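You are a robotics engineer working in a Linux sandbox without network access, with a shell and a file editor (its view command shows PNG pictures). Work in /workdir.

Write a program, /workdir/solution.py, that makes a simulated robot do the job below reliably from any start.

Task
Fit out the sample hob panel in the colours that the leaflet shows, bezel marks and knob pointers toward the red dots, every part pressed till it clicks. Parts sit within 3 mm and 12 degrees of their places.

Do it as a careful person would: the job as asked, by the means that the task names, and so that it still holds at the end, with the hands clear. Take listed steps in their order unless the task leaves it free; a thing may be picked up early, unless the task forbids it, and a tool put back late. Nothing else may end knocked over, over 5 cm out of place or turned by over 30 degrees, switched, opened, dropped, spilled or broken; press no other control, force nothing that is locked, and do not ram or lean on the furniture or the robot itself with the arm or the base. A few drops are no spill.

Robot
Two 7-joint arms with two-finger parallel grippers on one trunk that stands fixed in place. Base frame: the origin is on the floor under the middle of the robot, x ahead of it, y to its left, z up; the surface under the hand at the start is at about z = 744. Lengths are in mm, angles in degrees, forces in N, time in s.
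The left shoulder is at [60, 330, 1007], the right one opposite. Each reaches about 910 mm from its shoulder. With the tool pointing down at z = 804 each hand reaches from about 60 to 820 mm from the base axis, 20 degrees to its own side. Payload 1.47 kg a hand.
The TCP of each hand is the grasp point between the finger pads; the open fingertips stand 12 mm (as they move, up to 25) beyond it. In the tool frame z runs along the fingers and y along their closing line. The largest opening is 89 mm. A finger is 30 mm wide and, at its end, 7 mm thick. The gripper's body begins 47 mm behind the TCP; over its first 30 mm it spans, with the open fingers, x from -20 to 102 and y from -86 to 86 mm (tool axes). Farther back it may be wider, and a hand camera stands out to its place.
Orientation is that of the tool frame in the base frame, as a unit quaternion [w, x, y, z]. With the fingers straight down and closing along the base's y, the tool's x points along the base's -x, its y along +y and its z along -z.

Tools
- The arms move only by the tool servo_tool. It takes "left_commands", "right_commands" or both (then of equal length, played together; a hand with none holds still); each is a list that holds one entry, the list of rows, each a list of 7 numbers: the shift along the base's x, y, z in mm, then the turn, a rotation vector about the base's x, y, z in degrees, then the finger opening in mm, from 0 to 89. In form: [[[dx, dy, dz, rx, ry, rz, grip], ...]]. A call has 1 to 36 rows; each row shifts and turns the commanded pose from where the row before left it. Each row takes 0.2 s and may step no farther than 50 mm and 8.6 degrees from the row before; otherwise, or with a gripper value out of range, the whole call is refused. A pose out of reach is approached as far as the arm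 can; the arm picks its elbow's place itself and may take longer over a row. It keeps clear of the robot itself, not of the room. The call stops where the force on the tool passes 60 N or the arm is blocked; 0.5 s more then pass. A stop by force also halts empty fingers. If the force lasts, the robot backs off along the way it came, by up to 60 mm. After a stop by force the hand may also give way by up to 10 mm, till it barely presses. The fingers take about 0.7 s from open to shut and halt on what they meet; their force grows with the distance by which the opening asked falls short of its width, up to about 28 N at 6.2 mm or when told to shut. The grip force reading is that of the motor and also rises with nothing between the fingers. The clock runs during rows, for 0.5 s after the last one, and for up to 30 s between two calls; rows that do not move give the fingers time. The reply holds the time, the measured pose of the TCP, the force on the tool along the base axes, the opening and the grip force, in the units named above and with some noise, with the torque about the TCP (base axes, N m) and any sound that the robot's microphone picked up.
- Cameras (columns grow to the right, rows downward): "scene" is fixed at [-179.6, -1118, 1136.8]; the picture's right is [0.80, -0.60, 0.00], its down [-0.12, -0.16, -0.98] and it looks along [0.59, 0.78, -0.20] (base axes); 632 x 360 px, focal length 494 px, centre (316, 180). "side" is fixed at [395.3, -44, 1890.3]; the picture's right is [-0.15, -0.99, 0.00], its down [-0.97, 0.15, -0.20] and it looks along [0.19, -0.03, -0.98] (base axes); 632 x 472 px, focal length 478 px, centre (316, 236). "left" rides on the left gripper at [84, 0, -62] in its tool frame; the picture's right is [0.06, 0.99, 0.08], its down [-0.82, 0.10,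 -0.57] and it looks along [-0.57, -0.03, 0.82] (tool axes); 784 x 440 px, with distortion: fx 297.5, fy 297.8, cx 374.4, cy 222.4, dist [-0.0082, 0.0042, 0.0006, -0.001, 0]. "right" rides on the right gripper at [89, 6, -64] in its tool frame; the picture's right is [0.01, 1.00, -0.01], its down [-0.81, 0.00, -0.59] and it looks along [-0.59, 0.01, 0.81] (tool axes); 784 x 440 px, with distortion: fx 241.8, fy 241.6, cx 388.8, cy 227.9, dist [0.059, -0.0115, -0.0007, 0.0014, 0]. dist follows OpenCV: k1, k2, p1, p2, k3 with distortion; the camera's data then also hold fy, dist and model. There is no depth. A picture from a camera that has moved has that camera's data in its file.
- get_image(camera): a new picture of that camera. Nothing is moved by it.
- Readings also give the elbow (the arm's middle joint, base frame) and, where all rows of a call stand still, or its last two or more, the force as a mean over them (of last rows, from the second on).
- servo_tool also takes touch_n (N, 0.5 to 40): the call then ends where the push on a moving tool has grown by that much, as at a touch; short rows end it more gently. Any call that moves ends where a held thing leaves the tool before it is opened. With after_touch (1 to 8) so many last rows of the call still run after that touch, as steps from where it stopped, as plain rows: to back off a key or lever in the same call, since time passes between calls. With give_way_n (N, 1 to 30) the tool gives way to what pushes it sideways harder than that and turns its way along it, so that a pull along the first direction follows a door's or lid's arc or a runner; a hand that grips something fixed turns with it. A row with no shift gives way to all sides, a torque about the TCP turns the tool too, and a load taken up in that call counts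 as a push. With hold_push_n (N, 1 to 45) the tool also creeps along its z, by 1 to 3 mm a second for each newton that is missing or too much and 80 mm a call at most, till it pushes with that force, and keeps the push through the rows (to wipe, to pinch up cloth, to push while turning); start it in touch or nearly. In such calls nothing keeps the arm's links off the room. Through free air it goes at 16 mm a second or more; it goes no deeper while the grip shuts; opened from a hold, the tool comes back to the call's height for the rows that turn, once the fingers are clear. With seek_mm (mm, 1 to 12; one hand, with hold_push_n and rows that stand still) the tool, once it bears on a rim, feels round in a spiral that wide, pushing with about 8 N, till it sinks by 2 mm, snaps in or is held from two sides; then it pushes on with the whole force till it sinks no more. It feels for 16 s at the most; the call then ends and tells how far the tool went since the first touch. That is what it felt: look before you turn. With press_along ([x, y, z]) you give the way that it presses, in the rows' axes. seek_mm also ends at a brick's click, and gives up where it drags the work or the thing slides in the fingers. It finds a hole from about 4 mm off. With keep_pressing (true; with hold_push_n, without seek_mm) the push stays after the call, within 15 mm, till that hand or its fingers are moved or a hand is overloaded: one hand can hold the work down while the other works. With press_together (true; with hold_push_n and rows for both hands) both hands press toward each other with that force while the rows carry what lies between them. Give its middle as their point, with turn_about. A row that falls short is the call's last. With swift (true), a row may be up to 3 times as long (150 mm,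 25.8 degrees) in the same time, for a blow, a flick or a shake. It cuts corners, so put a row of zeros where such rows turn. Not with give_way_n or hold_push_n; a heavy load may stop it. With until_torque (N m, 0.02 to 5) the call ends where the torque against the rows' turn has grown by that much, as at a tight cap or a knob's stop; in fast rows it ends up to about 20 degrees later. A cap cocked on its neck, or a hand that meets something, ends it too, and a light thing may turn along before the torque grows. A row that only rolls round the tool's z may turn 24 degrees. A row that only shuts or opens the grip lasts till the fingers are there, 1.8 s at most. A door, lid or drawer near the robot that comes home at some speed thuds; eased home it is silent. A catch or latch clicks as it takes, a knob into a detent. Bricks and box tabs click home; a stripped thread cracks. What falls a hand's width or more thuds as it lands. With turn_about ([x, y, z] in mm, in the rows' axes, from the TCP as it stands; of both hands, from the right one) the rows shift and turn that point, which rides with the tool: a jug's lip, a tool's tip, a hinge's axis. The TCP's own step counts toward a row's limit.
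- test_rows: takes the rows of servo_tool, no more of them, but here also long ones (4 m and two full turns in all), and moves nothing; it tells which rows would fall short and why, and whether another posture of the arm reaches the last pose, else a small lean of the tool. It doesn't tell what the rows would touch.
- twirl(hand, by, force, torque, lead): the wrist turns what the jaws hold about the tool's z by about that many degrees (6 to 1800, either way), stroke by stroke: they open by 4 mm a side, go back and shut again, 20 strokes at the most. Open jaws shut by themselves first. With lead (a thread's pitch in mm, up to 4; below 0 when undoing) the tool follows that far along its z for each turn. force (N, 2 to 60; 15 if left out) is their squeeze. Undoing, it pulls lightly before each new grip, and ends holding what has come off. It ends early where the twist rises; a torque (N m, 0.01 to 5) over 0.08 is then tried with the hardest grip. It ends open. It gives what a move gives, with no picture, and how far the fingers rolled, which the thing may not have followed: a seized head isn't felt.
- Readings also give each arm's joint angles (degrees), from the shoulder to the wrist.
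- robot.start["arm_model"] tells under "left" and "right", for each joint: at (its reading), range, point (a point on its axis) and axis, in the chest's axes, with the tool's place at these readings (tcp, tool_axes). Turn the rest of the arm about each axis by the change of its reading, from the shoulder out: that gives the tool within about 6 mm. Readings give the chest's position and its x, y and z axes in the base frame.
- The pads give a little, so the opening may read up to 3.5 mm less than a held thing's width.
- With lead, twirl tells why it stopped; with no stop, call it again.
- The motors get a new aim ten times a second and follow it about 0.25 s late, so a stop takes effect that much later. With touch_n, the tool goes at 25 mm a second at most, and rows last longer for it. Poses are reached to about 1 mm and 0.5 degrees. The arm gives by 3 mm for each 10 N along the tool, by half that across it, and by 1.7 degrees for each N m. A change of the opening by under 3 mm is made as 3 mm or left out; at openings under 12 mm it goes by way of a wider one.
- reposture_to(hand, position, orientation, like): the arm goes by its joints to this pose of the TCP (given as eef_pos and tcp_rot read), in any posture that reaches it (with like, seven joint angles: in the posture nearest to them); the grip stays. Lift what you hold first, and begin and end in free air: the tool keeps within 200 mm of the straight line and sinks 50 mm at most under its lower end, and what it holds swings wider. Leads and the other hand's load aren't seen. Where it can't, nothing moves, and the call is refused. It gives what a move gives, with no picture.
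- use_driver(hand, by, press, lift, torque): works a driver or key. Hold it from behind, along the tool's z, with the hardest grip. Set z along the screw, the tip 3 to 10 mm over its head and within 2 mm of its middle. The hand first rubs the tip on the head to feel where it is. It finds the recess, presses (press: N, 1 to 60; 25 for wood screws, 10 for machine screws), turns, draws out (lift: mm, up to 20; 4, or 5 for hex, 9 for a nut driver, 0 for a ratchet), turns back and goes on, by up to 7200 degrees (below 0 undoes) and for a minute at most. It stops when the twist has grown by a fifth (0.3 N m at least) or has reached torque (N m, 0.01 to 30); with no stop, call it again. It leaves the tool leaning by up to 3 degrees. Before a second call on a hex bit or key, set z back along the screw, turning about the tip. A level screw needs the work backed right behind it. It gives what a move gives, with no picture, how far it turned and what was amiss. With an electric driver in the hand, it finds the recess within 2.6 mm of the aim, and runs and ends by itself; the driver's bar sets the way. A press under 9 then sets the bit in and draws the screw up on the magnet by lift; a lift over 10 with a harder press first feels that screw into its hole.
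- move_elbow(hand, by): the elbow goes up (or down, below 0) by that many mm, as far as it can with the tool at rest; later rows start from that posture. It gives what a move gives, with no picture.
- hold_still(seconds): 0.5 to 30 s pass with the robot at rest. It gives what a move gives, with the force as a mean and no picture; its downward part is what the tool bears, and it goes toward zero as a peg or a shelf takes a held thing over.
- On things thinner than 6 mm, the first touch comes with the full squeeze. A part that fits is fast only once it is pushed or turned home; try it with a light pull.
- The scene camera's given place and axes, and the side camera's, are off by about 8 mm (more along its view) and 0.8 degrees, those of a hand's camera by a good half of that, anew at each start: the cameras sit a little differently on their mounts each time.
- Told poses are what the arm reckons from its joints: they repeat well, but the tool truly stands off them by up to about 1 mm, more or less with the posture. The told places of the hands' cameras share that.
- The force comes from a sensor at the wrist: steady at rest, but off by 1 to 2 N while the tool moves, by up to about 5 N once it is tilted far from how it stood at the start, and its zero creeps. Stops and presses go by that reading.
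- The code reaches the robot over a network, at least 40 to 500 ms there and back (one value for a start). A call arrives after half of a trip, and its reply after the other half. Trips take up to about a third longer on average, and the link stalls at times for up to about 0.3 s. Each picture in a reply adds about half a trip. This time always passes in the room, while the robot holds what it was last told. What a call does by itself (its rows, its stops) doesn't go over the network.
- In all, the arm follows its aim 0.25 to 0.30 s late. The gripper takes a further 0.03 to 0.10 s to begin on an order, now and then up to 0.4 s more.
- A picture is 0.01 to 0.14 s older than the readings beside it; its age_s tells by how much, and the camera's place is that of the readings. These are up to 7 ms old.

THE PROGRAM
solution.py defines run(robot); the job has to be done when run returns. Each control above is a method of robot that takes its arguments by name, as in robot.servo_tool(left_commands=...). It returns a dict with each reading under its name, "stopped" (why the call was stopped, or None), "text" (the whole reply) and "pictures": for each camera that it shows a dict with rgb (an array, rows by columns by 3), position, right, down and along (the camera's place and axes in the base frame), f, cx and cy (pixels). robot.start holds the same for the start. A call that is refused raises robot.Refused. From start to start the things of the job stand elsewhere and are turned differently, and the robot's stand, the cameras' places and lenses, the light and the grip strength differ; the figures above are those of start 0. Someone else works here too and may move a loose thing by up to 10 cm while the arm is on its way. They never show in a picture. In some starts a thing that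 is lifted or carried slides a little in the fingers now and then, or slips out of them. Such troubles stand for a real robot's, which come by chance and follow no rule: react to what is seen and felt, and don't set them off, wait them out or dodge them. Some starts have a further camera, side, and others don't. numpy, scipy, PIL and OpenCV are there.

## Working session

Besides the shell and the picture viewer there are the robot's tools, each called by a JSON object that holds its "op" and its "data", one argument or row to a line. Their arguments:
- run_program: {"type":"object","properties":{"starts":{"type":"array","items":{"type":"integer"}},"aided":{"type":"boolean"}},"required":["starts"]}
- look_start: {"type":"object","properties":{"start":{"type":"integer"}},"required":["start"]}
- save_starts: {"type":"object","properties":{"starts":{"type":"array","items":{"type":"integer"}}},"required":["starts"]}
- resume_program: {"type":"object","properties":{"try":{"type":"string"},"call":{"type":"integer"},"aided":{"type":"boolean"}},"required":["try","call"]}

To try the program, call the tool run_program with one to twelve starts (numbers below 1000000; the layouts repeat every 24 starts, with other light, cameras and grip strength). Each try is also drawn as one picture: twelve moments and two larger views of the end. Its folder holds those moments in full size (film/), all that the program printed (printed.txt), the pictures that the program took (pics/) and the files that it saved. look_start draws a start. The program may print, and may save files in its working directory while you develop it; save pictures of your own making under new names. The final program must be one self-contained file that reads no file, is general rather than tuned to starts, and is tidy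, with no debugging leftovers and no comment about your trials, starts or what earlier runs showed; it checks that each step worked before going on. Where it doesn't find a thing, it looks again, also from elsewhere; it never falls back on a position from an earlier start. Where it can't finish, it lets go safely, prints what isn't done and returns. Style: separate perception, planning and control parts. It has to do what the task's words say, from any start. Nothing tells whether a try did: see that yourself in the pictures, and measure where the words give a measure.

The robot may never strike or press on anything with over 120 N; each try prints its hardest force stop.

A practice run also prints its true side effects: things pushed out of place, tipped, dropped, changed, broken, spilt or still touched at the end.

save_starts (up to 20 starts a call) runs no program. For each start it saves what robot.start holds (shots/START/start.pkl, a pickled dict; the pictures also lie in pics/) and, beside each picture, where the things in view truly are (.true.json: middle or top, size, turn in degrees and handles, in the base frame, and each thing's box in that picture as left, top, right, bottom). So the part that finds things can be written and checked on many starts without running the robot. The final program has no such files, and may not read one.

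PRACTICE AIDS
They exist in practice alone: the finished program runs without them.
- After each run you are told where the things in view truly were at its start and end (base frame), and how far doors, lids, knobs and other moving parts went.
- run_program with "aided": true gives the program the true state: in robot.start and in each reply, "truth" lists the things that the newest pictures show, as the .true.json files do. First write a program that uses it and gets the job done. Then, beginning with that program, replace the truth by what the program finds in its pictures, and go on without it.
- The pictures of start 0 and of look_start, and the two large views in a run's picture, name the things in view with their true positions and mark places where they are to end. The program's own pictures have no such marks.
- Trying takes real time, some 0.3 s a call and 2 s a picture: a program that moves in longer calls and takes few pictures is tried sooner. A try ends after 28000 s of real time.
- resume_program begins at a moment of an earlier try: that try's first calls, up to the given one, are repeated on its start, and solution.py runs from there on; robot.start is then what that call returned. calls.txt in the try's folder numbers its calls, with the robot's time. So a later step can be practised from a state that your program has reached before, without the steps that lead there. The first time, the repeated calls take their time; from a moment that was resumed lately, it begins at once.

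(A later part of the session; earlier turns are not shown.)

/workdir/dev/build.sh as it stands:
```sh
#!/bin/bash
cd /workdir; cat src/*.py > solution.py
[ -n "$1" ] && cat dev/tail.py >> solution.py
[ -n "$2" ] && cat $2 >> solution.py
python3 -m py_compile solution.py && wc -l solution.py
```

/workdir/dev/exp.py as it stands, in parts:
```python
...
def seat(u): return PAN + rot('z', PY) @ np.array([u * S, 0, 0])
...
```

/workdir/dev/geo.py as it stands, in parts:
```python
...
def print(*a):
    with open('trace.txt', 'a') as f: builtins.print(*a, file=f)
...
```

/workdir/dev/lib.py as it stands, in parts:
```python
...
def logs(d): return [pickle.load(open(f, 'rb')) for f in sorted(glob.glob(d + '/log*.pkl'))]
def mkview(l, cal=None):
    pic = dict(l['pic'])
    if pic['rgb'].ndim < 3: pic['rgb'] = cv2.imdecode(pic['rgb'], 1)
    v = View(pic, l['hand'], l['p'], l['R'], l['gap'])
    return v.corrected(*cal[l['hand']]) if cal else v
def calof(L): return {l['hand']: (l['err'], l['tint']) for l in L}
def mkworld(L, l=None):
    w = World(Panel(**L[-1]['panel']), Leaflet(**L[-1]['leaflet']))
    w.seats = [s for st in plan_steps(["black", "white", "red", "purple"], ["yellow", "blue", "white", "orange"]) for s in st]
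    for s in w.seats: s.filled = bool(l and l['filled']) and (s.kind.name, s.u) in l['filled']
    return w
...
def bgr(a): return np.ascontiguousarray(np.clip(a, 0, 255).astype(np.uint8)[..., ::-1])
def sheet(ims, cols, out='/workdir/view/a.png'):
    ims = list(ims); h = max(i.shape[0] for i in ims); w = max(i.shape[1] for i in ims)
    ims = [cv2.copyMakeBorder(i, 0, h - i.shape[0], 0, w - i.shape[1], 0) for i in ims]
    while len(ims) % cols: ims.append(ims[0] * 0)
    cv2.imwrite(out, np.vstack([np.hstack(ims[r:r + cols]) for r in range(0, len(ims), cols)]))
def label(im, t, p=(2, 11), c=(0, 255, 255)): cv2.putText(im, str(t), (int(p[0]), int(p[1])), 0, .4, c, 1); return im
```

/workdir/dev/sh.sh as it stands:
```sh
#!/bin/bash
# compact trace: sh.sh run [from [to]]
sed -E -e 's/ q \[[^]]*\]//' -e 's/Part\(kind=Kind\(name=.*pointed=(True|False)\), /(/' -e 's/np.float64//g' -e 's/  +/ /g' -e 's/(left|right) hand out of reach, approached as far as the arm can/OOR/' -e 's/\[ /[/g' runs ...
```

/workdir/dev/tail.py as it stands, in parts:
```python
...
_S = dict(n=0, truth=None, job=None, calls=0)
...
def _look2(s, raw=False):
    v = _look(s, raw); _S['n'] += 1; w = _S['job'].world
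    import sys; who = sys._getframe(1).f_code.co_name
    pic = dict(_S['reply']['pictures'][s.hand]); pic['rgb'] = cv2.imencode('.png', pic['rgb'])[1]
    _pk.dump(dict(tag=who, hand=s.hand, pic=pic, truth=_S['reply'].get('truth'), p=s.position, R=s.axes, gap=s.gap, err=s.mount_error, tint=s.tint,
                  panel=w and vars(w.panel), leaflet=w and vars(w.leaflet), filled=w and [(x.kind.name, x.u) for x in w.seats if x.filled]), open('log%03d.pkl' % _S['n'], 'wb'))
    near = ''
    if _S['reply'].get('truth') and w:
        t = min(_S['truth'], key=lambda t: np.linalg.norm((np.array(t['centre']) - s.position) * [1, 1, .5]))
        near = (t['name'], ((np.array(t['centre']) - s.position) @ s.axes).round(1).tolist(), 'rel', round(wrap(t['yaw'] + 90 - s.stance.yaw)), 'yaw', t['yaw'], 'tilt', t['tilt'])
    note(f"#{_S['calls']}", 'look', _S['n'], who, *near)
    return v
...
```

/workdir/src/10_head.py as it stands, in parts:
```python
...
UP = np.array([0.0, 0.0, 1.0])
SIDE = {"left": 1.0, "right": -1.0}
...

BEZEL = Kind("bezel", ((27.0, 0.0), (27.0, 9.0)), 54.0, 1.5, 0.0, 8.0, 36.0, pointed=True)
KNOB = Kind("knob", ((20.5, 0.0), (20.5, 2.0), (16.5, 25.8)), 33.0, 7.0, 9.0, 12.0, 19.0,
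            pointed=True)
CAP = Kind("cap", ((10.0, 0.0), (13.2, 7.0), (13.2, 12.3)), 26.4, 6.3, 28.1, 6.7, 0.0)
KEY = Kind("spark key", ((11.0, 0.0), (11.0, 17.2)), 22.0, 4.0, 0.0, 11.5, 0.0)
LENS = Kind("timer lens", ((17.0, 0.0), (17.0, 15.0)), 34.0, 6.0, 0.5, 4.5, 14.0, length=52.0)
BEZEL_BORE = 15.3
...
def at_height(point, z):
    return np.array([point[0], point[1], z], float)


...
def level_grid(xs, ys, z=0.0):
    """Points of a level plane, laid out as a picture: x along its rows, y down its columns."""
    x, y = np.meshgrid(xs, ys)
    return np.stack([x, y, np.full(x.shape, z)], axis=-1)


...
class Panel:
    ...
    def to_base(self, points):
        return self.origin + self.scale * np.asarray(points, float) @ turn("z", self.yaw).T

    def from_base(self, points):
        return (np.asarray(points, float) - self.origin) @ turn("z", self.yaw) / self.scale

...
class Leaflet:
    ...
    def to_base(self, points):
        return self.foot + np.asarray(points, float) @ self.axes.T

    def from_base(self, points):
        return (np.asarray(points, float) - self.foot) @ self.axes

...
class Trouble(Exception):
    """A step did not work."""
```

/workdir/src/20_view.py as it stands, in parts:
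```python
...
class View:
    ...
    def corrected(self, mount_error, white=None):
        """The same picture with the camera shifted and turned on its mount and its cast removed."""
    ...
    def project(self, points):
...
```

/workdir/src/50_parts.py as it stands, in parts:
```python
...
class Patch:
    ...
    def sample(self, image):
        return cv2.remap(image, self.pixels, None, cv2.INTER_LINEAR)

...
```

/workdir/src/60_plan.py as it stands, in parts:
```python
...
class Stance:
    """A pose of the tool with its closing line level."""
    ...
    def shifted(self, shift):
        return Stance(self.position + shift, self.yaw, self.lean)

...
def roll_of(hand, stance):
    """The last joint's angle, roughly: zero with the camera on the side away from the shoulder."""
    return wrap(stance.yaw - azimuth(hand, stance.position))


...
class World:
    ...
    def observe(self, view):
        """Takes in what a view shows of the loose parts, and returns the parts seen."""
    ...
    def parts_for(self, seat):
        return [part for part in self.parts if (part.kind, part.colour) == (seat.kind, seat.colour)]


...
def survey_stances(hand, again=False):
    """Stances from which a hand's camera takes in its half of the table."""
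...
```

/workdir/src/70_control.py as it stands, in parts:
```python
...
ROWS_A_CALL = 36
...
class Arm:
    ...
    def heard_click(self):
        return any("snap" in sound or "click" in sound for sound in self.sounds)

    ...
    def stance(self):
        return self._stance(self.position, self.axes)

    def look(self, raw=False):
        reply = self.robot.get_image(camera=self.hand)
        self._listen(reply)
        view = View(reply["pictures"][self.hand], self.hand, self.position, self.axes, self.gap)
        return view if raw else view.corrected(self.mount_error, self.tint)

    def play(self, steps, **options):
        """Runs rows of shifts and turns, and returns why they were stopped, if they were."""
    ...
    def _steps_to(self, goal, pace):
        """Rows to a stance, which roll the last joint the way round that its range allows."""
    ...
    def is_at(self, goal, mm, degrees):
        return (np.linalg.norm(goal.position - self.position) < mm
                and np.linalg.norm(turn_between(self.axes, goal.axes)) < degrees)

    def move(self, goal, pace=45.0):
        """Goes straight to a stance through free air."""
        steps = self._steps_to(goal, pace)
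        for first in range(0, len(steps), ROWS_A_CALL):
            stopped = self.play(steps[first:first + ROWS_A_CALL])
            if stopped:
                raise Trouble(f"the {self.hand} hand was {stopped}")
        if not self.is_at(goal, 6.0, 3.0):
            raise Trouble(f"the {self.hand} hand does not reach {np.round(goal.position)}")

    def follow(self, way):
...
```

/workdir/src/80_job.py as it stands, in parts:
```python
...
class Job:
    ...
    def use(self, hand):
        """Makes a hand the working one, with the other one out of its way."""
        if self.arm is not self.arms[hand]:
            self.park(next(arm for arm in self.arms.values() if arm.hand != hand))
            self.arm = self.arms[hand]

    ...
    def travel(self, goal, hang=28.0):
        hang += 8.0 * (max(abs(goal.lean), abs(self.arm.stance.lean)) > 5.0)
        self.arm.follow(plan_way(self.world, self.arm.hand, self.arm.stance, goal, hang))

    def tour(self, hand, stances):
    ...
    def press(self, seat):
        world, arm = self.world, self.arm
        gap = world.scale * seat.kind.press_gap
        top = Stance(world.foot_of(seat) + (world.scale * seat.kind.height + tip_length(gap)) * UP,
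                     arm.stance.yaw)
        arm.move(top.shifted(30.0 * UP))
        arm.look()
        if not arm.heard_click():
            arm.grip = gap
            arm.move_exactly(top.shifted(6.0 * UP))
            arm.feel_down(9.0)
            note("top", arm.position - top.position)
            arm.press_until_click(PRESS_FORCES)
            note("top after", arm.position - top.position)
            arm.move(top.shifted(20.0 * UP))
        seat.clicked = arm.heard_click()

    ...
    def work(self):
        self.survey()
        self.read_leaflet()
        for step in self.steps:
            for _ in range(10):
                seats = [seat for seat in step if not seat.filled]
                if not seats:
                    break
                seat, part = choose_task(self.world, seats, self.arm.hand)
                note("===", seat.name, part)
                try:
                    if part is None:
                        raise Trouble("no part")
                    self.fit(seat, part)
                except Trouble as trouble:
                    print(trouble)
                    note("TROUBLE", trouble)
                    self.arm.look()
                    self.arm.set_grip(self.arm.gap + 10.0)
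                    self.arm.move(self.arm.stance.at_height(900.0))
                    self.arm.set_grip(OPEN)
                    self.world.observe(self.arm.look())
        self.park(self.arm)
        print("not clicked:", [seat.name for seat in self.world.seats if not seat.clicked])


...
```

View /workdir/view/a.png

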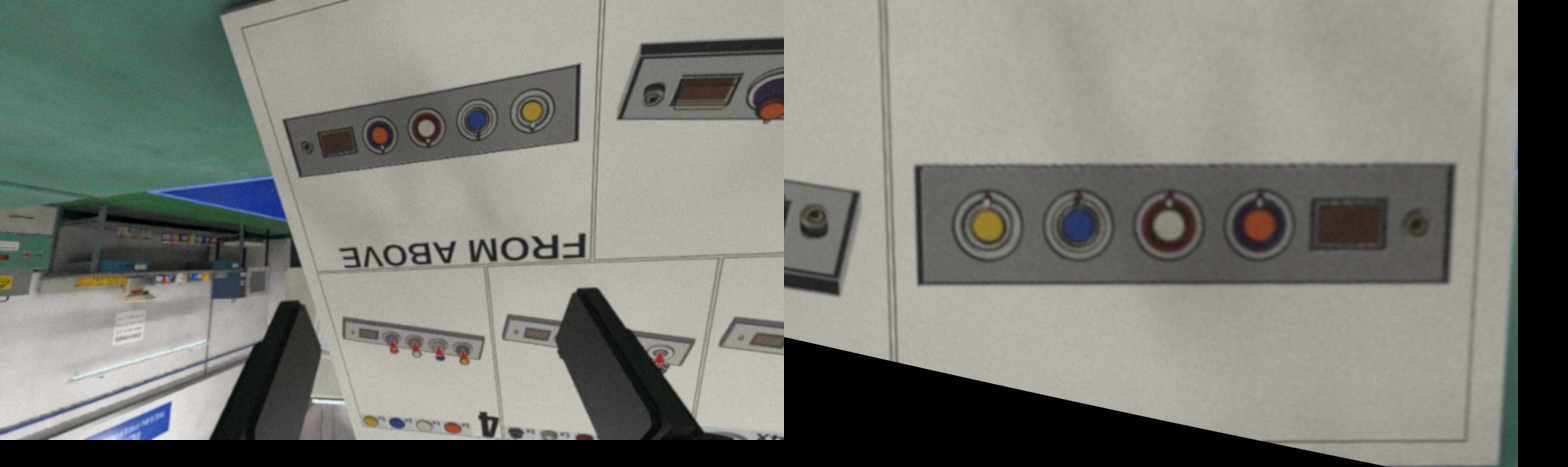

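```bash
cd /workdir && dev/sh.sh 010 184 191; dev/sh.sh 010 236 243;  dev/sh.sh 010 290 297; dev/sh.sh 010 145 166
```

```text
#184 r t 268.6 p [574.7 114. 818.8] F [-0.1 -0.1 0.2] g 18.8 
#185 r t 270.4 p [575.4 114.6 816.5] F [-0.4 0.2 1.3] g 19.2 touch_n=2.5 TOUCH
top [0.8 0.7 2.8]
#186 r t 271.9 p [575.4 114.2 815.5] F [0. -0.1 9.1] g 19.2 
#187 r t 274.1 p [575.9 115.1 815. ] F [0.9 1.7 18. ] g 12.8 
#188 r t 276.1 p [575. 115.3 814.2] F [0.4 0. 24.2] g 22.0 
#189 r t 277.5 p [575.8 116.5 813.9] F [-0.5 0.2 2.7] g 15.6 the held thing left the tool heard: snap
#190 r t 278.5 p [576.1 116.9 814. ] F [0.2 0.9 2.9] g 19.2 
top after [1.5 3. 0.3]
#191 r t 279.4 p [575. 113.9 832.4] F [-0.1 0.5 0.6] g 19.2 
=== red knob at place 3 (foot=array([695.5, -440.2, 732.3]), colour='red', angle=76.5, score=0.8182030320167542, hue=5.81189489364624)
#236 r t 342.7 p [580. -24.7 820.7] F [-0.2 0.4 0.3] g 18.8 
#237 r t 344.5 p [580.5 -24.3 816.6] F [0.1 0.3 1.1] g 18.8 touch_n=2.5 TOUCH
top [0.7 0.5 2.9]
#238 r t 346.1 p [580.3 -24.7 815.9] F [0.9 1. 8.7] g 19.2 
#239 r t 347.7 p [580.4 -24.6 815.6] F [0.2 -0.1 17.1] g 19.2 
#240 r t 349.3 p [580.5 -24.7 815. ] F [1.2 0.3 24.5] g 19.6 
#241 r t 351.4 p [582. -21.6 813.6] F [3.8 5. 30.2] g 21.2 heard: snap
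#242 r t 352.7 p [581.7 -21.7 814.6] F [-0.4 -0.2 1.5] g 19.2 the held thing left the tool
top after [1.9 3.1 0.9]
#243 r t 353.6 p [580.1 -25.1 832.9] F [-0.2 -0.2 0.5] g 19.2 
=== black knob at place 1 (foot=array([477.1, -202.3, 732.3]), colour='black', angle=(271.66541222308837), score=0.918039083480835, hue=None)
#290 l t 423.6 p [572.7 183.5 820.3] F [-0.7 -0.1 0.4] g 0.0 touch_n=2.5 TOUCH
top [0.6 0.2 1.8]
#291 l t 425.2 p [572.3 183.5 820.1] F [0.2 -0.3 8.2] g 0.0 
#292 l t 426.6 p [572.5 183.4 819.9] F [-0.7 0.5 18.4] g 0.0 
#293 l t 427.9 p [572.7 183.5 819.8] F [-1.5 -0.4 25.4] g 0.0 
#294 l t 429.3 p [572.8 183.4 819.7] F [-2.7 0.9 34.4] g 0.0 
#295 l t 430.7 p [572.3 183.5 818.9] F [1.9 -0.5 38.2] g 0.0 heard: snap
#296 l t 433.9 p [572.3 183.7 819.2] F [0. -1.2 5.2] g 0.0 
top after [0.2 0.4 0.7]
#297 l t 434.7 p [571.1 183.3 838.1] F [-0.7 -0.3 -0.2] g 0.0 
=== blue cap at place 2 (foot=array([675.6, 99.5, 732.3]), colour='blue', angle=None, score=0.9394705891609192, hue=221.73719787597656)
#145 l t 217.7 p [574.5 114.7 827.1] F [-0.2 0. 0. ] g 35.2 
#146 l t 220.7 p [479.9 610. 940.8] F [-0.1 0. 0.1] g 35.2 
#147 r t 224.1 p [654.6 -266.3 802.7] F [0.2 0.3 0.1] g 58.4 
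#148 look 36 approach hob knob [19.2, 0.8, 56.7] rel -171 yaw 172.0 tilt 0
#149 r t 226.2 p [661.7 -247.6 801. ] F [-0.2 0.1 -0.2] g 48.4 
#150 r t 227.0 p [660.6 -246.4 787.1] F [-0.3 0.2 0.2] g 48.4 
#151 r t 229.2 p [660.6 -247.2 762.6] F [0. 0. 0.1] g 48.4 touch_n=5.0 
#152 r t 230.3 p [660.9 -247.1 763. ] F [-0.3 -0.1 -0.1] g 32.8 
#153 r t 231.4 p [661.1 -247.6 801.2] F [-0.4 0.2 -0.3] g 32.8 
#154 r t 233.1 p [477.1 -203.4 803.3] F [0.1 0.2 -0.6] g 32.8 
#155 look 37 hand_over hob knob [-0.7, -0.0, 17.3] rel -170 yaw -178.0 tilt 0
#156 r t 234.1 p [476.7 -202.5 769.2] F [0.3 0.1 -0.4] g 32.8 
#157 r t 236.0 p [476.8 -203.5 763.2] F [0.2 0.1 0.2] g 32.8 touch_n=2.5 TOUCH
#158 r t 237.0 p [476.8 -203.5 763.2] F [0.3 0. 0. ] g 52.8 
#159 r t 237.9 p [476.3 -202.7 807.5] F [0. 0.5 -0.5] g 52.8 
=== white knob at place 2 (foot=array([584.2, -309.8, 732.3]), colour='white', angle=136.5, score=0.7725507020950317, hue=None)
#160 r t 239.7 p [586.3 -330.9 803.8] F [0.1 -0.2 -0.1] g 58.8 
#161 look 38 approach hob knob [-32.5, 81.5, 57.8] rel 40 yaw 46.0 tilt 0
TROUBLE the white knob is not where it was
#162 look 39 work hob knob [-32.5, 81.5, 57.8] rel 40 yaw 46.0 tilt 0
#163 r t 241.1 p [586.2 -330.9 803.8] F [0.1 -0.3 0.1] g 68.8 
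#164 r t 242.5 p [586.4 -331.2 900.7] F [-0.1 0.2 0.1] g 68.8 
#165 r t 243.5 p [586.4 -331.1 900.2] F [0. 0.3 0. ] g 88.8 
#166 look 40 work hob knob [-32.3, 81.0, 154.4] rel 40 yaw 46.0 tilt 0
=== white knob at place 2 (foot=array([670.1, -354.2, 732.3]), colour='white', angle=136.5, score=0.868050754070282, hue=None)
```

```bash
cd /workdir && python3 - <<'E'
exec(open('dev/lib.py').read())
L=logs('runs/010_start2'); c=calof(L)
ims=[]
for n in (21,23,42,44,46,48,54,56,58,60,62,76,78,80,81,82):
    v=mkview(L[n-1],c); ctr=v.project(v.tcp+v.tool@[0,0,20 if L[n-1]['tag']=='insert' else 50]).astype(int)
    ims.append(label(cv2.resize(bgr(v.rgb[ctr[1]-85:ctr[1]+75,ctr[0]-100:ctr[0]+100]),None,fx=1.7,fy=1.7),n))
sheet(ims,4)
E
```

```text
(no output)
```

View /workdir/view/a.png

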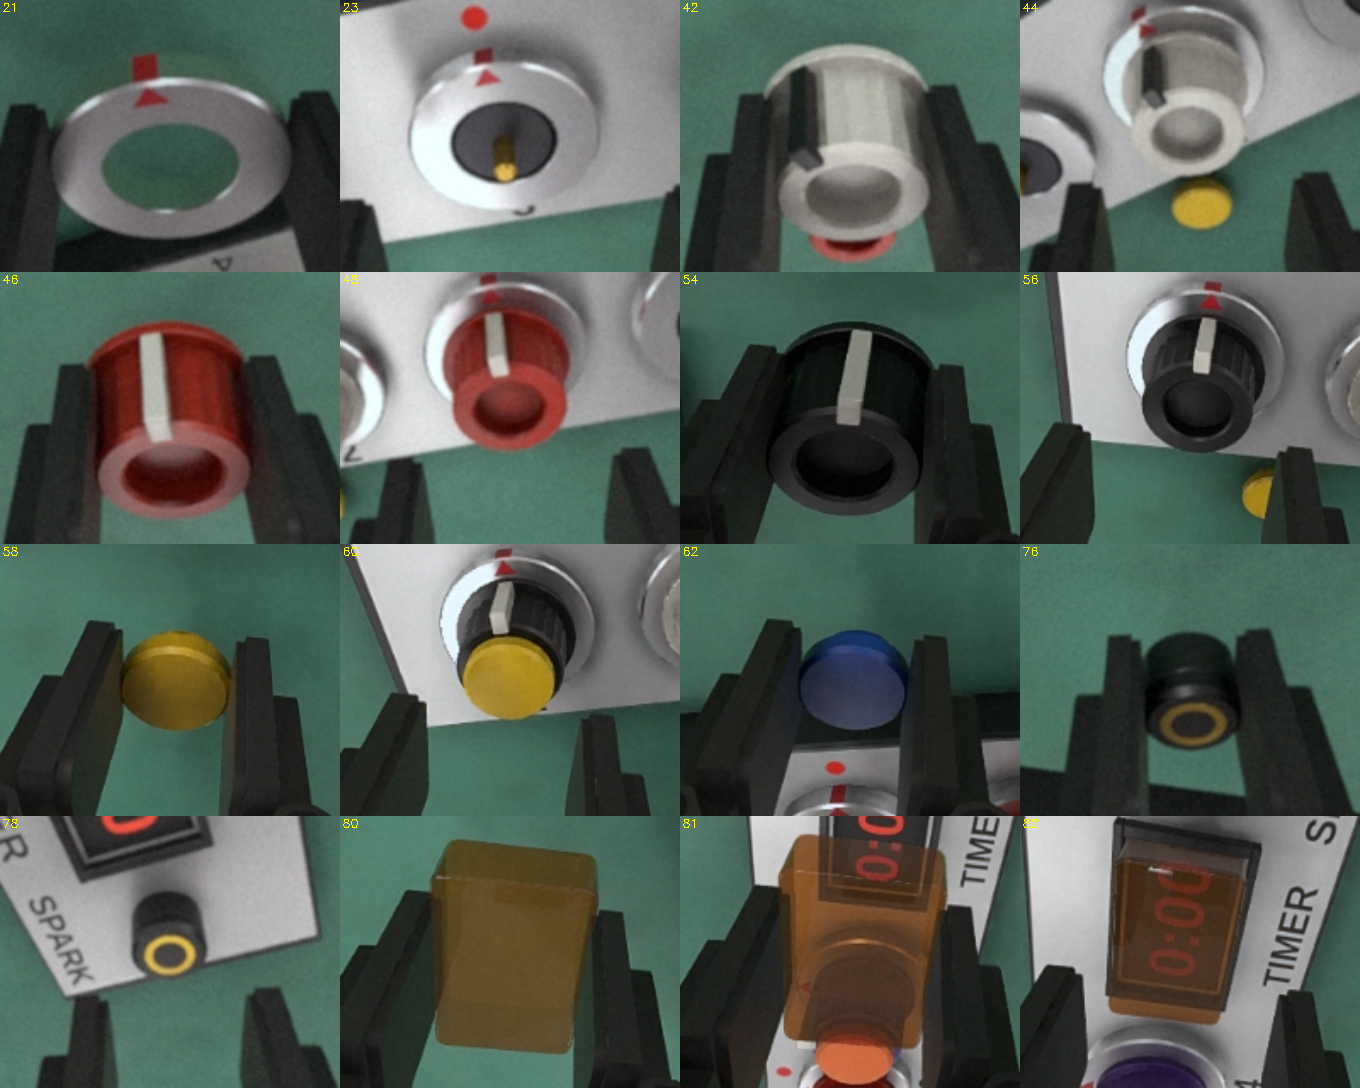

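```bash
cd /workdir && python3 - <<'E'
def sub(p,a,b,n=1):
    s=open(p).read(); assert a in s,(p,a); open(p,'w').write(s.replace(a,b))
sub('src/70_control.py','''        steps = self._steps_to(goal, pace)
        for first in range(0, len(steps), ROWS_A_CALL):
            stopped = self.play(steps[first:first + ROWS_A_CALL])
            if stopped:
                raise Trouble(f"the {self.hand} hand was {stopped}")
        if not self.is_at(goal, 6.0, 3.0):
            raise Trouble(f"the {self.hand} hand does not reach {np.round(goal.position)}")
''','''        for tolerance in (4.5, 7.0):
            steps = self._steps_to(goal, pace)
            for first in range(0, len(steps), ROWS_A_CALL):
                stopped = self.play(steps[first:first + ROWS_A_CALL])
                if stopped:
                    raise Trouble(f"the {self.hand} hand was {stopped}")
            if self.is_at(goal, tolerance, 3.0):
                return
            self.aim, self.aim_axes = self.position, self.axes
        raise Trouble(f"the {self.hand} hand does not reach {np.round(goal.position)}")
''')
sub('src/10_head.py','8.0, 36.0, pointed','8.0, 30.0, pointed')
sub('src/10_head.py','12.0, 19.0,\n','12.0, 0.0,\n')
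sub('src/10_head.py','4.5, 14.0, length','4.5, 0.0, length')
sub('src/80_job.py','''                     arm.stance.yaw)
        arm.move(top.shifted(30.0 * UP))
        arm.look()
        if not arm.heard_click():
''','''                     arm.stance.yaw)
        arm.move(top.shifted(30.0 * UP))
        arm.look()
        if not arm.heard_click():
            if seat.kind is KNOB:
                yaws = world.panel.dots_heading + np.array([70.0, 110.0, -70.0, -110.0])
                roll = roll_of(arm.hand, top)
                top.yaw = min(yaws, key=lambda y: abs(roll_of(arm.hand, Stance(top.position, y)) - 0.7 * roll))
                arm.grip = gap
                arm.move(top.shifted(15.0 * UP))
''')
sub('src/80_job.py','''                    if part is None:
                        raise Trouble("no part")
''','''                    if part is None:
                        for hand in SIDE:
                            self.use(hand)
                            self.travel(self.arm.stance.at_height(900.0))
                            for view in self.tour(hand, survey_stances(hand, True)):
                                self.world.observe(view.corrected(self.arm.mount_error, self.arm.tint))
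                        if not self.world.parts_for(seat):
                            print("lost", seat.name)
                            seat.filled = True
                        continue
''')
sub('dev/tail.py',"near = (t['name'],","odd = [(o['name'], o['centre'], o['tilt']) for o in _S['truth'] if o['tilt'] > 3 and o['name'] != 'leaflet' and o is not t]\n        near = (*odd, t['name'],")
E
cat > dev/ed.py <<'E'
def sub(p,a,b):
    p=[f for f in __import__('glob').glob(f'/workdir/src/{p}*')][0] if p[0].isdigit() else p
    s=open(p).read(); assert s.count(a)>=1,(p,a); open(p,'w').write(s.replace(a,b))
def between(p,a,b,new):
    p=[f for f in __import__('glob').glob(f'/workdir/src/{p}*')][0] if p[0].isdigit() else p
    s=open(p).read(); i=s.index(a); j=s.index(b,i+1) if b else len(s); open(p,'w').write(s[:i]+new+s[j:])
E
dev/build.sh dev
```

```text
1520 solution.py
```

{"op": "run_program", "data": {
  "starts": [1,3,4,5],
  "aided": true
}}

```text
start 1: the program ran to its end; ended at 800 s after 534 calls; force stops 0; side effects: none; picture: runs/011_start1/film.png
truly, at the start (base frame, mm): knob bezel middle [485.0, 520.0, 743.0], turned 1.0 degrees; knob bezel middle [604.0, 345.0, 743.0], turned 74.0 degrees; knob bezel middle [667.0, 494.0, 743.0], turned 78.0 degrees; knob bezel middle [724.0, 406.0, 743.0], turned -79.0 degrees; hob knob middle [718.0, 51.0, 751.0], turned -136.0 degrees; hob knob middle [498.0, -17.0, 751.0], turned 119.0 degrees; hob knob middle [459.0, -278.0, 751.0], turned -5.0 degrees; hob knob middle [796.0, 4.0, 751.0], turned 158.0 degrees; centre cap middle [776.0, -118.0, 744.0], turned -114.0 degrees; centre cap middle [450.0, 294.0, 744.0], turned 40.0 degrees; centre cap middle [799.0, 292.0, 744.0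], turned -114.0 degrees; centre cap middle [794.0, -245.0, 744.0], turned 74.0 degrees; timer lens middle [746.0, 156.0, 746.0], turned -178.0 degrees; spark key middle [617.0, -410.0, 747.0], turned -33.0 degrees
truly, at the end (base frame, mm): knob bezel middle [632.0, 95.0, 764.0], turned -89.0 degrees; knob bezel middle [625.0, 232.0, 764.0], turned -89.0 degrees; knob bezel middle [628.0, 163.0, 764.0], turned -91.0 degrees; knob bezel middle [635.0, 27.0, 764.0], turned -87.0 degrees; hob knob middle [625.0, 232.0, 782.0], turned -88.0 degrees; hob knob middle [628.0, 163.0, 782.0], turned -89.0 degrees; hob knob middle [632.0, 95.0, 782.0], turned -87.0 degrees; hob knob middle [635.0, 27.0, 782.0], turned -87.0 degrees; centre cap middle [625.0, 232.0, 793.0], turned -122.0 degrees; centre cap middle [628.0, 163.0, 793.0], turned 99.0 degrees; centre cap middle [632.0, 95.0, 793.0], turned -116.0 degrees; centre cap middle [635.0, 27.0, 793.0], turned 82.0 degrees; timer lens middle [639.0, -41.0, 768.0], turned 93.0 degrees; spark key middle [641.0, -92.0, 770.0], turned 45.0 degrees
the fingers closed to 0.0 mm on the bezel
not clicked: []
panel Panel(origin=array([625. , 232.1, 760.4]), yaw=np.float64(-87.27916940835804), scale=np.float64(0.9754697312284408))

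start 3: the program ran to its end; ended at 952 s after 577 calls; force stops 1, the hardest at 60 N; side effects: none; picture: runs/011_start3/film.png
truly, at the start (base frame, mm): knob bezel middle [732.0, 268.0, 741.0], turned 155.0 degrees; knob bezel middle [622.0, 541.0, 741.0], turned -58.0 degrees; knob bezel middle [709.0, 402.0, 741.0], turned 149.0 degrees; knob bezel middle [698.0, 81.0, 741.0], turned -64.0 degrees; hob knob middle [700.0, -167.0, 750.0], turned -19.0 degrees; hob knob middle [719.0, -105.0, 750.0], turned 3.0 degrees; hob knob middle [713.0, -265.0, 750.0], turned -97.0 degrees; hob knob middle [485.0, -170.0, 750.0], turned -126.0 degrees; centre cap middle [558.0, -263.0, 743.0], turned -114.0 degrees; centre cap middle [784.0, -1.0, 743.0], turned -169.0 degrees; centre cap middle [862.0, -293.0, 743.0], turned -178.0 degrees; centre cap middle [467.0, 55.0, 743.0], turned -164.0 degrees; timer lens middle [432.0, 224.0, 744.0], turned 155.0 degrees; spark key middle [501.0, -3.0, 745.0], turned 130.0 degrees
truly, at the end (base frame, mm): knob bezel middle [571.0, 155.0, 764.0], turned -82.0 degrees; knob bezel middle [564.0, 228.0, 764.0], turned -83.0 degrees; knob bezel middle [579.0, 81.0, 764.0], turned -65.0 degrees; knob bezel middle [585.0, 86.0, 774.0], turned -91.0 degrees; hob knob middle [564.0, 228.0, 783.0], turned -85.0 degrees; hob knob middle [571.0, 155.0, 783.0], turned -83.0 degrees; hob knob middle [579.0, 81.0, 793.0], turned -86.0 degrees; hob knob middle [586.0, 7.0, 783.0], turned -84.0 degrees; centre cap middle [564.0, 228.0, 796.0], turned -111.0 degrees; centre cap middle [571.0, 155.0, 796.0], turned -159.0 degrees; centre cap middle [579.0, 81.0, 805.0], turned -166.0 degrees; centre cap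 middle [586.0, 7.0, 796.0], turned -163.0 degrees; timer lens middle [594.0, -66.0, 768.0], turned 96.0 degrees; spark key middle [600.0, -121.0, 769.0], turned -149.0 degrees
the left hand was stopped in row 12 (left hand): the held thing left the tool; the commanded pose is now the measured one
the fingers closed to 0.0 mm on the bezel
the bezel at place 3 does not go in
the bezel at place 3 does not go in
lost bezel at place 3
lost bezel at place 4
the red knob at place 3 does not go in
lost red knob at place 3
the white cap at place 3 does not go in
lost white cap at place 3
not clicked: ['bezel at place 3', 'bezel at place 4', 'red knob at place 3', 'white cap at place 3']
panel Panel(origin=array([563. , 227.7, 758.4]), yaw=np.float64(-83.91908551631545), scale=np.float64(1.055442725877417))

start 4: the program ran to its end; ended at 788 s after 469 calls; force stops 0; side effects: none; picture: runs/011_start4/film.png
truly, at the start (base frame, mm): knob bezel middle [433.0, 416.0, 746.0], turned -173.0 degrees; knob bezel middle [613.0, 592.0, 746.0], turned -51.0 degrees; knob bezel middle [734.0, 259.0, 746.0], turned -52.0 degrees; knob bezel middle [799.0, 431.0, 746.0], turned -6.0 degrees; hob knob middle [510.0, 123.0, 755.0], turned 109.0 degrees; hob knob middle [724.0, 147.0, 755.0], turned 88.0 degrees; hob knob middle [548.0, -21.0, 755.0], turned 158.0 degrees; hob knob middle [501.0, -213.0, 755.0], turned 153.0 degrees; centre cap middle [438.0, 280.0, 748.0], turned -159.0 degrees; centre cap middle [697.0, 446.0, 748.0], turned -79.0 degrees; centre cap middle [750.0, 22.0, 748.0], turned 76.0 degrees; centre cap middle [712.0, 65.0, 748.0], turned -112.0 degrees; timer lens middle [496.0, 489.0, 749.0], turned 73.0 degrees; spark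 key middle [701.0, -121.0, 750.0], turned 89.0 degrees
truly, at the end (base frame, mm): knob bezel middle [618.0, 261.0, 769.0], turned -81.0 degrees; knob bezel middle [606.0, 333.0, 769.0], turned -80.0 degrees; knob bezel middle [641.0, 116.0, 769.0], turned -84.0 degrees; knob bezel middle [630.0, 189.0, 769.0], turned -83.0 degrees; hob knob middle [606.0, 333.0, 788.0], turned -81.0 degrees; hob knob middle [618.0, 261.0, 788.0], turned -82.0 degrees; hob knob middle [630.0, 189.0, 788.0], turned -80.0 degrees; hob knob middle [641.0, 116.0, 788.0], turned -80.0 degrees; centre cap middle [606.0, 333.0, 800.0], turned -105.0 degrees; centre cap middle [618.0, 261.0, 800.0], turned -85.0 degrees; centre cap middle [630.0, 189.0, 800.0], turned 86.0 degrees; centre cap middle [641.0, 116.0, 800.0], turned -127.0 degrees; timer lens middle [653.0, 44.0, 773.0], turned -81.0 degrees; spark key middle [662.0, -10.0, 774.0], turned 172.0 degrees
not clicked: []
panel Panel(origin=array([605.6, 333.9, 763.9]), yaw=np.float64(-80.85501388822632), scale=np.float64(1.0492237523422538))

start 5: the program ran to its end; ended at 935 s after 630 calls; force stops 0; side effects: none; picture: runs/011_start5/film.png
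truly, at the start (base frame, mm): knob bezel middle [646.0, 124.0, 738.0], turned 53.0 degrees; knob bezel middle [526.0, 425.0, 738.0], turned 77.0 degrees; knob bezel middle [534.0, 307.0, 738.0], turned 88.0 degrees; knob bezel middle [455.0, 46.0, 738.0], turned -11.0 degrees; hob knob middle [622.0, -401.0, 747.0], turned -149.0 degrees; hob knob middle [735.0, -1.0, 747.0], turned 176.0 degrees; hob knob middle [834.0, -277.0, 747.0], turned 167.0 degrees; hob knob middle [418.0, -343.0, 747.0], turned -160.0 degrees; centre cap middle [548.0, 225.0, 739.0], turned 21.0 degrees; centre cap middle [647.0, 338.0, 739.0], turned 113.0 degrees; centre cap middle [777.0, -99.0, 739.0], turned -84.0 degrees; centre cap middle [506.0, -65.0, 739.0], turned 69.0 degrees; timer lens middle [663.0, 52.0, 741.0], turned 61.0 degrees; spark key middle [689.0, -260.0, 742.0], turned 29.0 degrees
truly, at the end (base frame, mm): knob bezel middle [572.0, 11.0, 760.0], turned -86.0 degrees; knob bezel middle [559.0, 153.0, 760.0], turned -86.0 degrees; knob bezel middle [566.0, 82.0, 760.0], turned -87.0 degrees; knob bezel middle [579.0, -60.0, 760.0], turned -84.0 degrees; hob knob middle [559.0, 153.0, 778.0], turned -85.0 degrees; hob knob middle [566.0, 82.0, 778.0], turned -85.0 degrees; hob knob middle [832.0, -274.0, 747.0], turned 167.0 degrees; hob knob middle [418.0, -343.0, 747.0], turned -160.0 degrees; centre cap middle [559.0, 153.0, 790.0], turned 88.0 degrees; centre cap middle [647.0, 338.0, 739.0], turned 113.0 degrees; centre cap middle [572.0, 12.0, 784.0], turned -113.0 degrees; centre cap middle [579.0, -59.0, 784.0], turned 78.0 degrees; timer lens middle [585.0, -130.0, 764.0], turned -85.0 degrees; spark key middle [590.0, -183.0, 765.0], turned 110.0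 degrees
the fingers closed to 40.4 mm on the red knob
the fingers closed to 40.8 mm on the red knob
the fingers closed to 40.8 mm on the red knob
the fingers closed to 40.8 mm on the red knob
the fingers closed to 40.8 mm on the red knob
the fingers closed to 40.8 mm on the red knob
the fingers closed to 40.8 mm on the red knob
the yellow cap can't be made out
the yellow cap can't be made out
the yellow cap can't be made out
the yellow cap can't be made out
the yellow cap can't be made out
not clicked: ['red knob at place 3', 'purple knob at place 4', 'blue cap at place 2', 'white cap at place 3', 'orange cap at place 4']
panel Panel(origin=array([559.4, 153. , 754.4]), yaw=np.float64(-84.69857845421444), scale=np.float64(1.0139365193671397))
```

```bash
cd /workdir; for d in runs/011_*; do echo $d; tail -1 $d/trace.txt; grep -E '^cal' $d/trace.txt | sed 's/.*} {/{/'; done
```

```text
runs/011_start1
real 661 cpu 18
{'left': 61, 'right': 50} 0.18120665196261143
runs/011_start3
real 840 cpu 40
{'left': 61, 'right': 49} 0.31235759676455643
runs/011_start4
real 646 cpu 16
{'left': 68, 'right': 38} 0.22738497293391902
runs/011_start5
real 715 cpu 33
{'left': 55, 'right': 49} 0.27641926940303563
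```

```bash
cd /workdir && echo S1; dev/sh.sh 011_start1 | grep -B9 -A1 TROUBLE | cut -c1-130; echo S3; dev/sh.sh 011_start3 | grep -m1 -B8 -A50 TROUBLE | grep -E 'look|TROU|===|left the|proud|heard' | cut -c1-230
```

```text
S1
=== bezel at place 2 (foot=array([667.6, 493.4, 738.9]), colour='', angle=164.0, score=0.6953847408294678, hue=None)
#66 l t 101.8 p [626.7 231.1 820.5] F [0.2 0.2 -0.3] g 74.5 
#67 l t 106.6 p [672.6 472.6 820.2] F [0.1 -0.1 -0.2] g 74.5 
#68 l t 107.6 p [672.7 473. 810.9] F [-0.1 0. -0.4] g 74.5 
#69 look 23 approach knob bezel [22.0, -0.3, 67.8] rel 64 yaw 78.0 tilt 0
#70 l t 108.6 p [667.2 491.5 810.7] F [0.2 -0.2 -0.2] g 64.2 
#71 l t 109.8 p [666. 495.6 773.4] F [0. 0. -0.1] g 64.2 
#72 l t 111.2 p [666.5 495.2 763.5] F [0.2 0.2 0.2] g 64.2 touch_n=5.0 
#73 l t 112.6 p [666.7 495.7 763.3] F [0.3 0. 0.1] g 0.0 
TROUBLE the fingers closed to 0.0 mm on the bezel
#74 look 24 work knob bezel [-10.7, -90.1, 20.4] rel 66 yaw 76.0 tilt 0
S3
#81 look 25 insert knob bezel [-0.2, -0.1, 17.2] rel -39 yaw 149.0 tilt 0
#83 l t 136.8 p [619.9 243.4 815.6] F [0. 0.2 -0.1] g 0.0 the held thing left the tool
TROUBLE the left hand was stopped in row 12 (left hand): the held thing left the tool; the commanded pose is now the measured one
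#84 look 26 work ('knob bezel', [727.0, 208.0, 742.0], 177) knob bezel [-56.6, 13.9, 51.2] rel 5 yaw -83.0 tilt 0
#88 look 27 work ('knob bezel', [726.0, 208.0, 741.0], 180) knob bezel [-56.3, 14.4, 135.9] rel 5 yaw -83.0 tilt 0
=== bezel at place 2 (foot=array([732.1, 268.4, 735.2]), colour='', angle=248.0, score=0.7907627820968628, hue=None)
#91 look 28 approach ('knob bezel', [726.0, 208.0, 741.0], 180) knob bezel [20.4, -0.2, 66.0] rel -33 yaw 155.0 tilt 0
#97 look 29 insert ('knob bezel', [726.0, 208.0, 741.0], 180) knob bezel [-0.3, -0.2, 17.7] rel -29 yaw 155.0 tilt 0
#100 look 30 insert ('knob bezel', [726.0, 208.0, 741.0], 180) knob bezel [-1.4, 0.9, 17.6] rel -30 yaw -84.0 tilt 0
proud [0.6 -0.4 9.3]
proud [1.1 1. 2.2]
#106 look 31 press ('knob bezel', [726.0, 208.0, 741.0], 180) knob bezel [0.4, 0.7, 57.5] rel -30 yaw -83.0 tilt 0
#110 l t 175.3 p [570.8 153.9 793.2] F [0.3 -0.1 16.3] g 32.0 heard: snap
=== bezel at place 3 (foot=array([726.2, 208.5, 735.2]), colour='', angle=None, score=0.8891621828079224, hue=None)
#116 look 32 approach knob bezel [19.2, -0.4, 66.6] rel -42 yaw -82.0 tilt 180
TROUBLE the fingers closed to 0.0 mm on the bezel
#121 look 33 work
#125 look 34 work
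=== bezel at place 3 (foot=array([712.4, 296.4, 735.2]), colour='', angle=293.0, score=0.828470766544342, hue=None)
```

```bash
cd /workdir && echo S5; dev/sh.sh 011_start5 | grep -m1 -B11 -A1 TROUBLE | cut -c1-150;  dev/sh.sh 011_start5 | grep -m1 -B14 'made out' | cut -c1-130; for s in 1 3 4 5; do echo; echo $s; dev/sh.sh 011_start$s | grep -E 'look.*(insert|hand_over)' | sed -E 's/.*look ([0-9]+) (.).* ([a-z]+) (\[[^]]*\]) rel (\S+) yaw.*tilt/\1\2 \3 \4 \5 t/; s/, / /g' | tr '\n' ';'; done
```

```text
S5
#218 r t 336.3 p [560.3 153.8 834.1] F [1. -0.1 -0.2] g 0.0 
=== red knob at place 3 (foot=array([835.1, -274. , 732.1]), colour='red', angle=261.0, score=0.9038622379302979, hue=9.120573043823242)
#219 r t 337.8 p [561.1 154.5 837.5] F [0.2 -0.3 -0.5] g 59.1 
#220 r t 341.4 p [699.4 -282.7 837.5] F [0.4 -0.2 -0.3] g 59.1 
#221 r t 343.9 p [836.1 -275.1 837.2] F [0.5 -0.3 -0.3] g 59.1 
#222 r t 345.1 p [835.7 -274.3 804.3] F [0. -0.4 -0.2] g 59.1 
#223 look 46 approach hob knob [-27.1, 0.8, 50.6] rel -144 yaw 167.0 tilt 0
#224 r t 346.6 p [835.9 -277. 804.1] F [0.7 -0.2 0. ] g 49.1 
#225 r t 347.5 p [834. -277.6 792. ] F [0.5 -0.3 -0.2] g 49.1 
#226 r t 350.1 p [833.6 -277.1 762.6] F [0.4 0.4 -0.1] g 49.1 touch_n=5.0 
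#227 r t 351.7 p [833.5 -277.1 762.7] F [0.6 0.2 0.1] g 40.4 
TROUBLE the fingers closed to 40.4 mm on the red knob
#228 look 47 work hob knob [-5.6, -0.4, 14.7] rel -148 yaw 167.0 tilt 0
#387 l t 555.6 p [546.8 228.8 804.9] F [0. 0.6 -0.1] g 49.1 
#388 look 80 approach centre cap [-20.8, 1.3, 62.7] rel 21 yaw 21.0 tilt 0
#389 l t 557.8 p [545.5 227.5 837. ] F [0.1 0.3 0. ] g 49.1 
#390 l t 562.6 p [543.2 244.7 837. ] F [-0.3 0.7 0.4] g 49.1 
#391 l t 563.5 p [543.9 243.9 804. ] F [-0.3 1.1 0.2] g 49.1 
#392 look 81 approach centre cap [19.3, -0.8, 65.0] rel -169 yaw 21.0 tilt 0
#393 l t 565.0 p [542.3 242.4 837.1] F [-0.4 0.4 0. ] g 49.1 
#394 l t 569.8 p [546.6 227.2 836.6] F [-0.6 0.5 0. ] g 49.1 
#395 l t 570.7 p [547. 227.3 804.3] F [0.2 0.6 0.1] g 49.1 
#396 look 82 approach centre cap [-19.1, 1.0, 62.5] rel 21 yaw 21.0 tilt 0
#397 l t 572.1 p [545.7 225.8 837.1] F [-0.4 0.9 0. ] g 48.8 
#398 l t 577.0 p [544.1 244.3 837.6] F [-0.4 0.4 0.3] g 48.8 
#399 l t 578.6 p [543.9 245.2 804.7] F [-0.2 0.4 0.2] g 49.1 
#400 look 83 approach centre cap [20.8, -0.7, 65.6] rel -169 yaw 21.0 tilt 0
TROUBLE the yellow cap can't be made out

1
20i bezel [-0.6 0.5 19.5] 68 t 0;21i bezel [-1.8 -0.6 20.3] 68 t 0;27i bezel [-1.0 0.1 19.4] 69 t 0;28i bezel [-1.1 0.2 19.8] 66 t 0;31i bezel [-1.2 -0.3 20.1] 19 t 0;32i bezel [-2.0 0.4 20.7] 19 t 0;35i bezel [-1.3 0.1 19.3] 30 t 0;36i bezel [-1.1 0.3 19.5] 31 t 0;39h knob [-8.5 0.4 17.3] -23 t 1;41i knob [-1.8 -0.4 20.6] -21 t 0;42i knob [-1.0 -0.8 20.7] -20 t 0;45i knob [-0.6 0.4 19.6] -21 t 0;46i knob [-0.7 -0.6 19.7] -21 t 0;49h knob [-7.5 -2.0 18.9] -110 t 1;51h knob [-2.8 -0.2 19.5] 11 t 0;53i knob [-1.5 0.5 19.1] -149 t 0;54i knob [-2.6 0.0 19.7] -149 t 0;57i knob [-0.2 0.1 19.6] 31 t 0;58i knob [-1.5 -0.0 20.3] 30 t 0;61i cap [-0.5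 -0.2 26.2] -160 t 0;62i cap [-1.1 -0.5 25.8] -160 t 0;65h cap [-10.8 -0.1 22.6] -13 t 0;67i cap [-1.2 0.2 24.8] -14 t 0;68i cap [-0.6 -0.5 25.0] -14 t 0;71h cap [-11.4 0.6 22.2] -24 t 0;73h cap [-10.3 0.6 22.4] 154 t 0;75i cap [-2.1 1.0 25.1] 155 t 0;76i cap [-1.1 0.4 25.9] 154 t 0;79i cap [-1.0 -0.3 25.6] -18 t 0;80i cap [-1.0 -1.2 25.2] -18 t 0;83h lens [-10.3 0.1 20.6] -89 t 0;85i lens [-0.6 -0.1 23.2] -89 t 0;86i lens [-0.6 0.6 23.5] -89 t 0;89i key [-0.9 0.5 20.9] 57 t 0;90i key [-1.7 0.2 21.3] 57 t 0;
3
21i bezel [-1.1 0.5 18.1] 30 t 0;22i bezel [-1.3 0.2 17.6] 31 t 0;25i bezel [-0.2 -0.1 17.2] -39 t 0;29i bezel [-0.3 -0.2 17.7] -29 t 0;30i bezel [-1.4 0.9 17.6] -30 t 0;36i bezel [-0.3 0.1 16.7] 70 t 180;37i bezel [-0.1 0.5 21.1] 66 t 180;41i bezel [0.2 0.3 17.5] 10 t 0;42i bezel [0.4 0.5 17.2] 10 t 0;62h knob [0.0 -0.4 17.7] 9 t 3;64h knob [-0.5 0.1 16.1] 10 t 1;66i knob [-0.3 -0.8 16.8] -1 t 0;67i knob [-0.4 -0.4 17.5] -1 t 0;#272 look 71 insert;#275 look 72 insert;#300 look 75 insert;#304 look 76 insert;#330 look 79 insert;#333 look 80 insert;#381 look 91 hand_over;#398 look 93 hand_over;#414 look 95 hand_over;#428 look 97 insert;#431 look 98 insert;102i cap [0.3 -0.3 23.9] -94 t 1;103i cap [0.4 0.9 24.3] -94 t 0;106i cap [2.1 0.9 25.1] -12 t 0;107i cap [2.0 0.4 24.9] -12 t 0;110i cap [1.1 -0.6 24.6] -60 t 0;111i cap [1.2 0.0 23.4] -60 t 0;122i key [0.4 -1.0 19.5] -140 t 0;123i key [0.1 -0.2 19.7] -140 t 0;126i lens [0.5 1.7 20.7] 91 t 0;127i lens [1.2 -0.2 23.1] 90 t 0;
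4
20i bezel [-1.4 -0.0 18.2] 1 t 1;21i bezel [-1.5 -0.1 17.9] 1 t 0;24i bezel [-1.1 -0.4 17.6] -10 t 0;25i bezel [-0.2 -0.5 17.9] -10 t 0;28h bezel [-11.0 0.1 18.5] 58 t 0;30i bezel [-0.6 -0.1 18.9] 58 t 0;31i bezel [-1.3 -0.4 18.7] 59 t 0;34i bezel [-1.0 -0.9 17.4] 10 t 0;35i bezel [-1.6 -0.3 16.9] 10 t 0;38i knob [-2.8 -0.0 19.0] -29 t 0;39i knob [-2.6 -0.1 18.7] -29 t 0;42i knob [-0.9 0.9 18.0] -22 t 0;43i knob [-0.1 -0.3 17.4] -22 t 0;46i knob [-0.4 -1.0 16.4] -10 t 0;47i knob [-0.7 0.1 17.6] -10 t 0;50i knob [-1.3 -0.2 17.7] 0 t 0;51i knob [-0.4 -0.1 17.5] 1 t 0;54i cap [-0.3 0.0 24.6] -10 t 0;55i cap [-0.6 0.2 25.4] -9 t 0;58i cap [0.1 -0.1 24.6] 11 t 0;59i cap [0.5 0.0 24.7] 11 t 0;62h cap [-9.1 -0.1 20.1] 176 t 0;64i cap [-0.9 -0.1 24.6] -179 t 0;65i cap [-0.2 -1.6 24.3] -179 t 0;68h cap [-9.5 0.3 22.4] -32 t 0;70i cap [-0.5 0.2 24.2] -31 t 0;71i cap [-0.0 -1.6 24.2] -31 t 0;74i lens [0.0 -0.4 21.9] 90 t 0;75i lens [-0.1 -0.7 22.0] 90 t 0;78i key [0.6 -0.2 20.8] 179 t 0;79i key [-0.4 1.0 20.4] 179 t 0;
5
21i bezel [-0.7 -0.2 17.5] -10 t 0;22i bezel [-0.9 0.2 17.7] -9 t 0;25i bezel [-1.5 0.3 18.0] 68 t 0;26i bezel [-0.4 0.5 18.0] 68 t 0;29i bezel [-1.7 -0.3 19.1] 118 t 0;30i bezel [-0.3 -0.6 19.0] 118 t 0;33i bezel [-0.5 0.3 17.5] 159 t 0;34i bezel [-0.2 0.0 17.5] 158 t 0;37h knob [-8.4 0.9 17.1] -40 t 2;39i knob [-0.0 -0.3 15.7] -21 t 0;40i knob [-1.9 0.3 17.5] -20 t 0;43i knob [-1.1 -0.7 17.6] -1 t 0;44i knob [-1.3 0.4 17.9] -1 t 0;68h cap [-10.3 -0.2 19.8] -44 t 0;70i cap [-0.1 0.5 20.7] -43 t 0;71i cap [-0.6 0.1 24.1] -43 t 0;74i cap [0.7 -0.8 22.8] 149 t 0;75i cap [0.0 -0.6 24.0] 149 t 0;125h cap [0.7 0.0 24.8] -169 t 0;127i cap [-0.2 0.0 24.7] -172 t 0;128i cap [-0.9 0.8 24.8] -173 t 0;131i lens [0.0 0.1 22.1] 90 t 0;132i lens [0.9 0.2 21.3] 90 t 0;135i key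 [-1.2 -0.7 18.5] 118 t 0;136i key [-0.3 -0.1 19.1] 119 t 0;
```

```bash
cd /workdir
python3 - <<'E'
exec(open('dev/lib.py').read())
ims=[]
for d in sorted(glob.glob('runs/01[01]_*')):
    L=logs(d); w=mkworld(L); l=[l for l in L if l['tag']=='read_leaflet'][0]; v=mkview(l,calof(L))
    c=w.leaflet.from_base(w.leaflet.chart)
    g=c+level_grid(np.arange(-120,120,.25),np.arange(30,-30,-.25))
    ims.append(label(bgr(v.sample(v.rgb,w.leaflet.to_base(g))),f"{d} {l['hand']} {np.linalg.norm(v.position-w.leaflet.chart):.0f} w{w.leaflet.width:.0f}",c=(255,0,0)))
sheet(ims,1)
E
```

```text
Traceback (most recent call last):
  File "<stdin>", line 4, in <module>
IndexError: list index out of range
```

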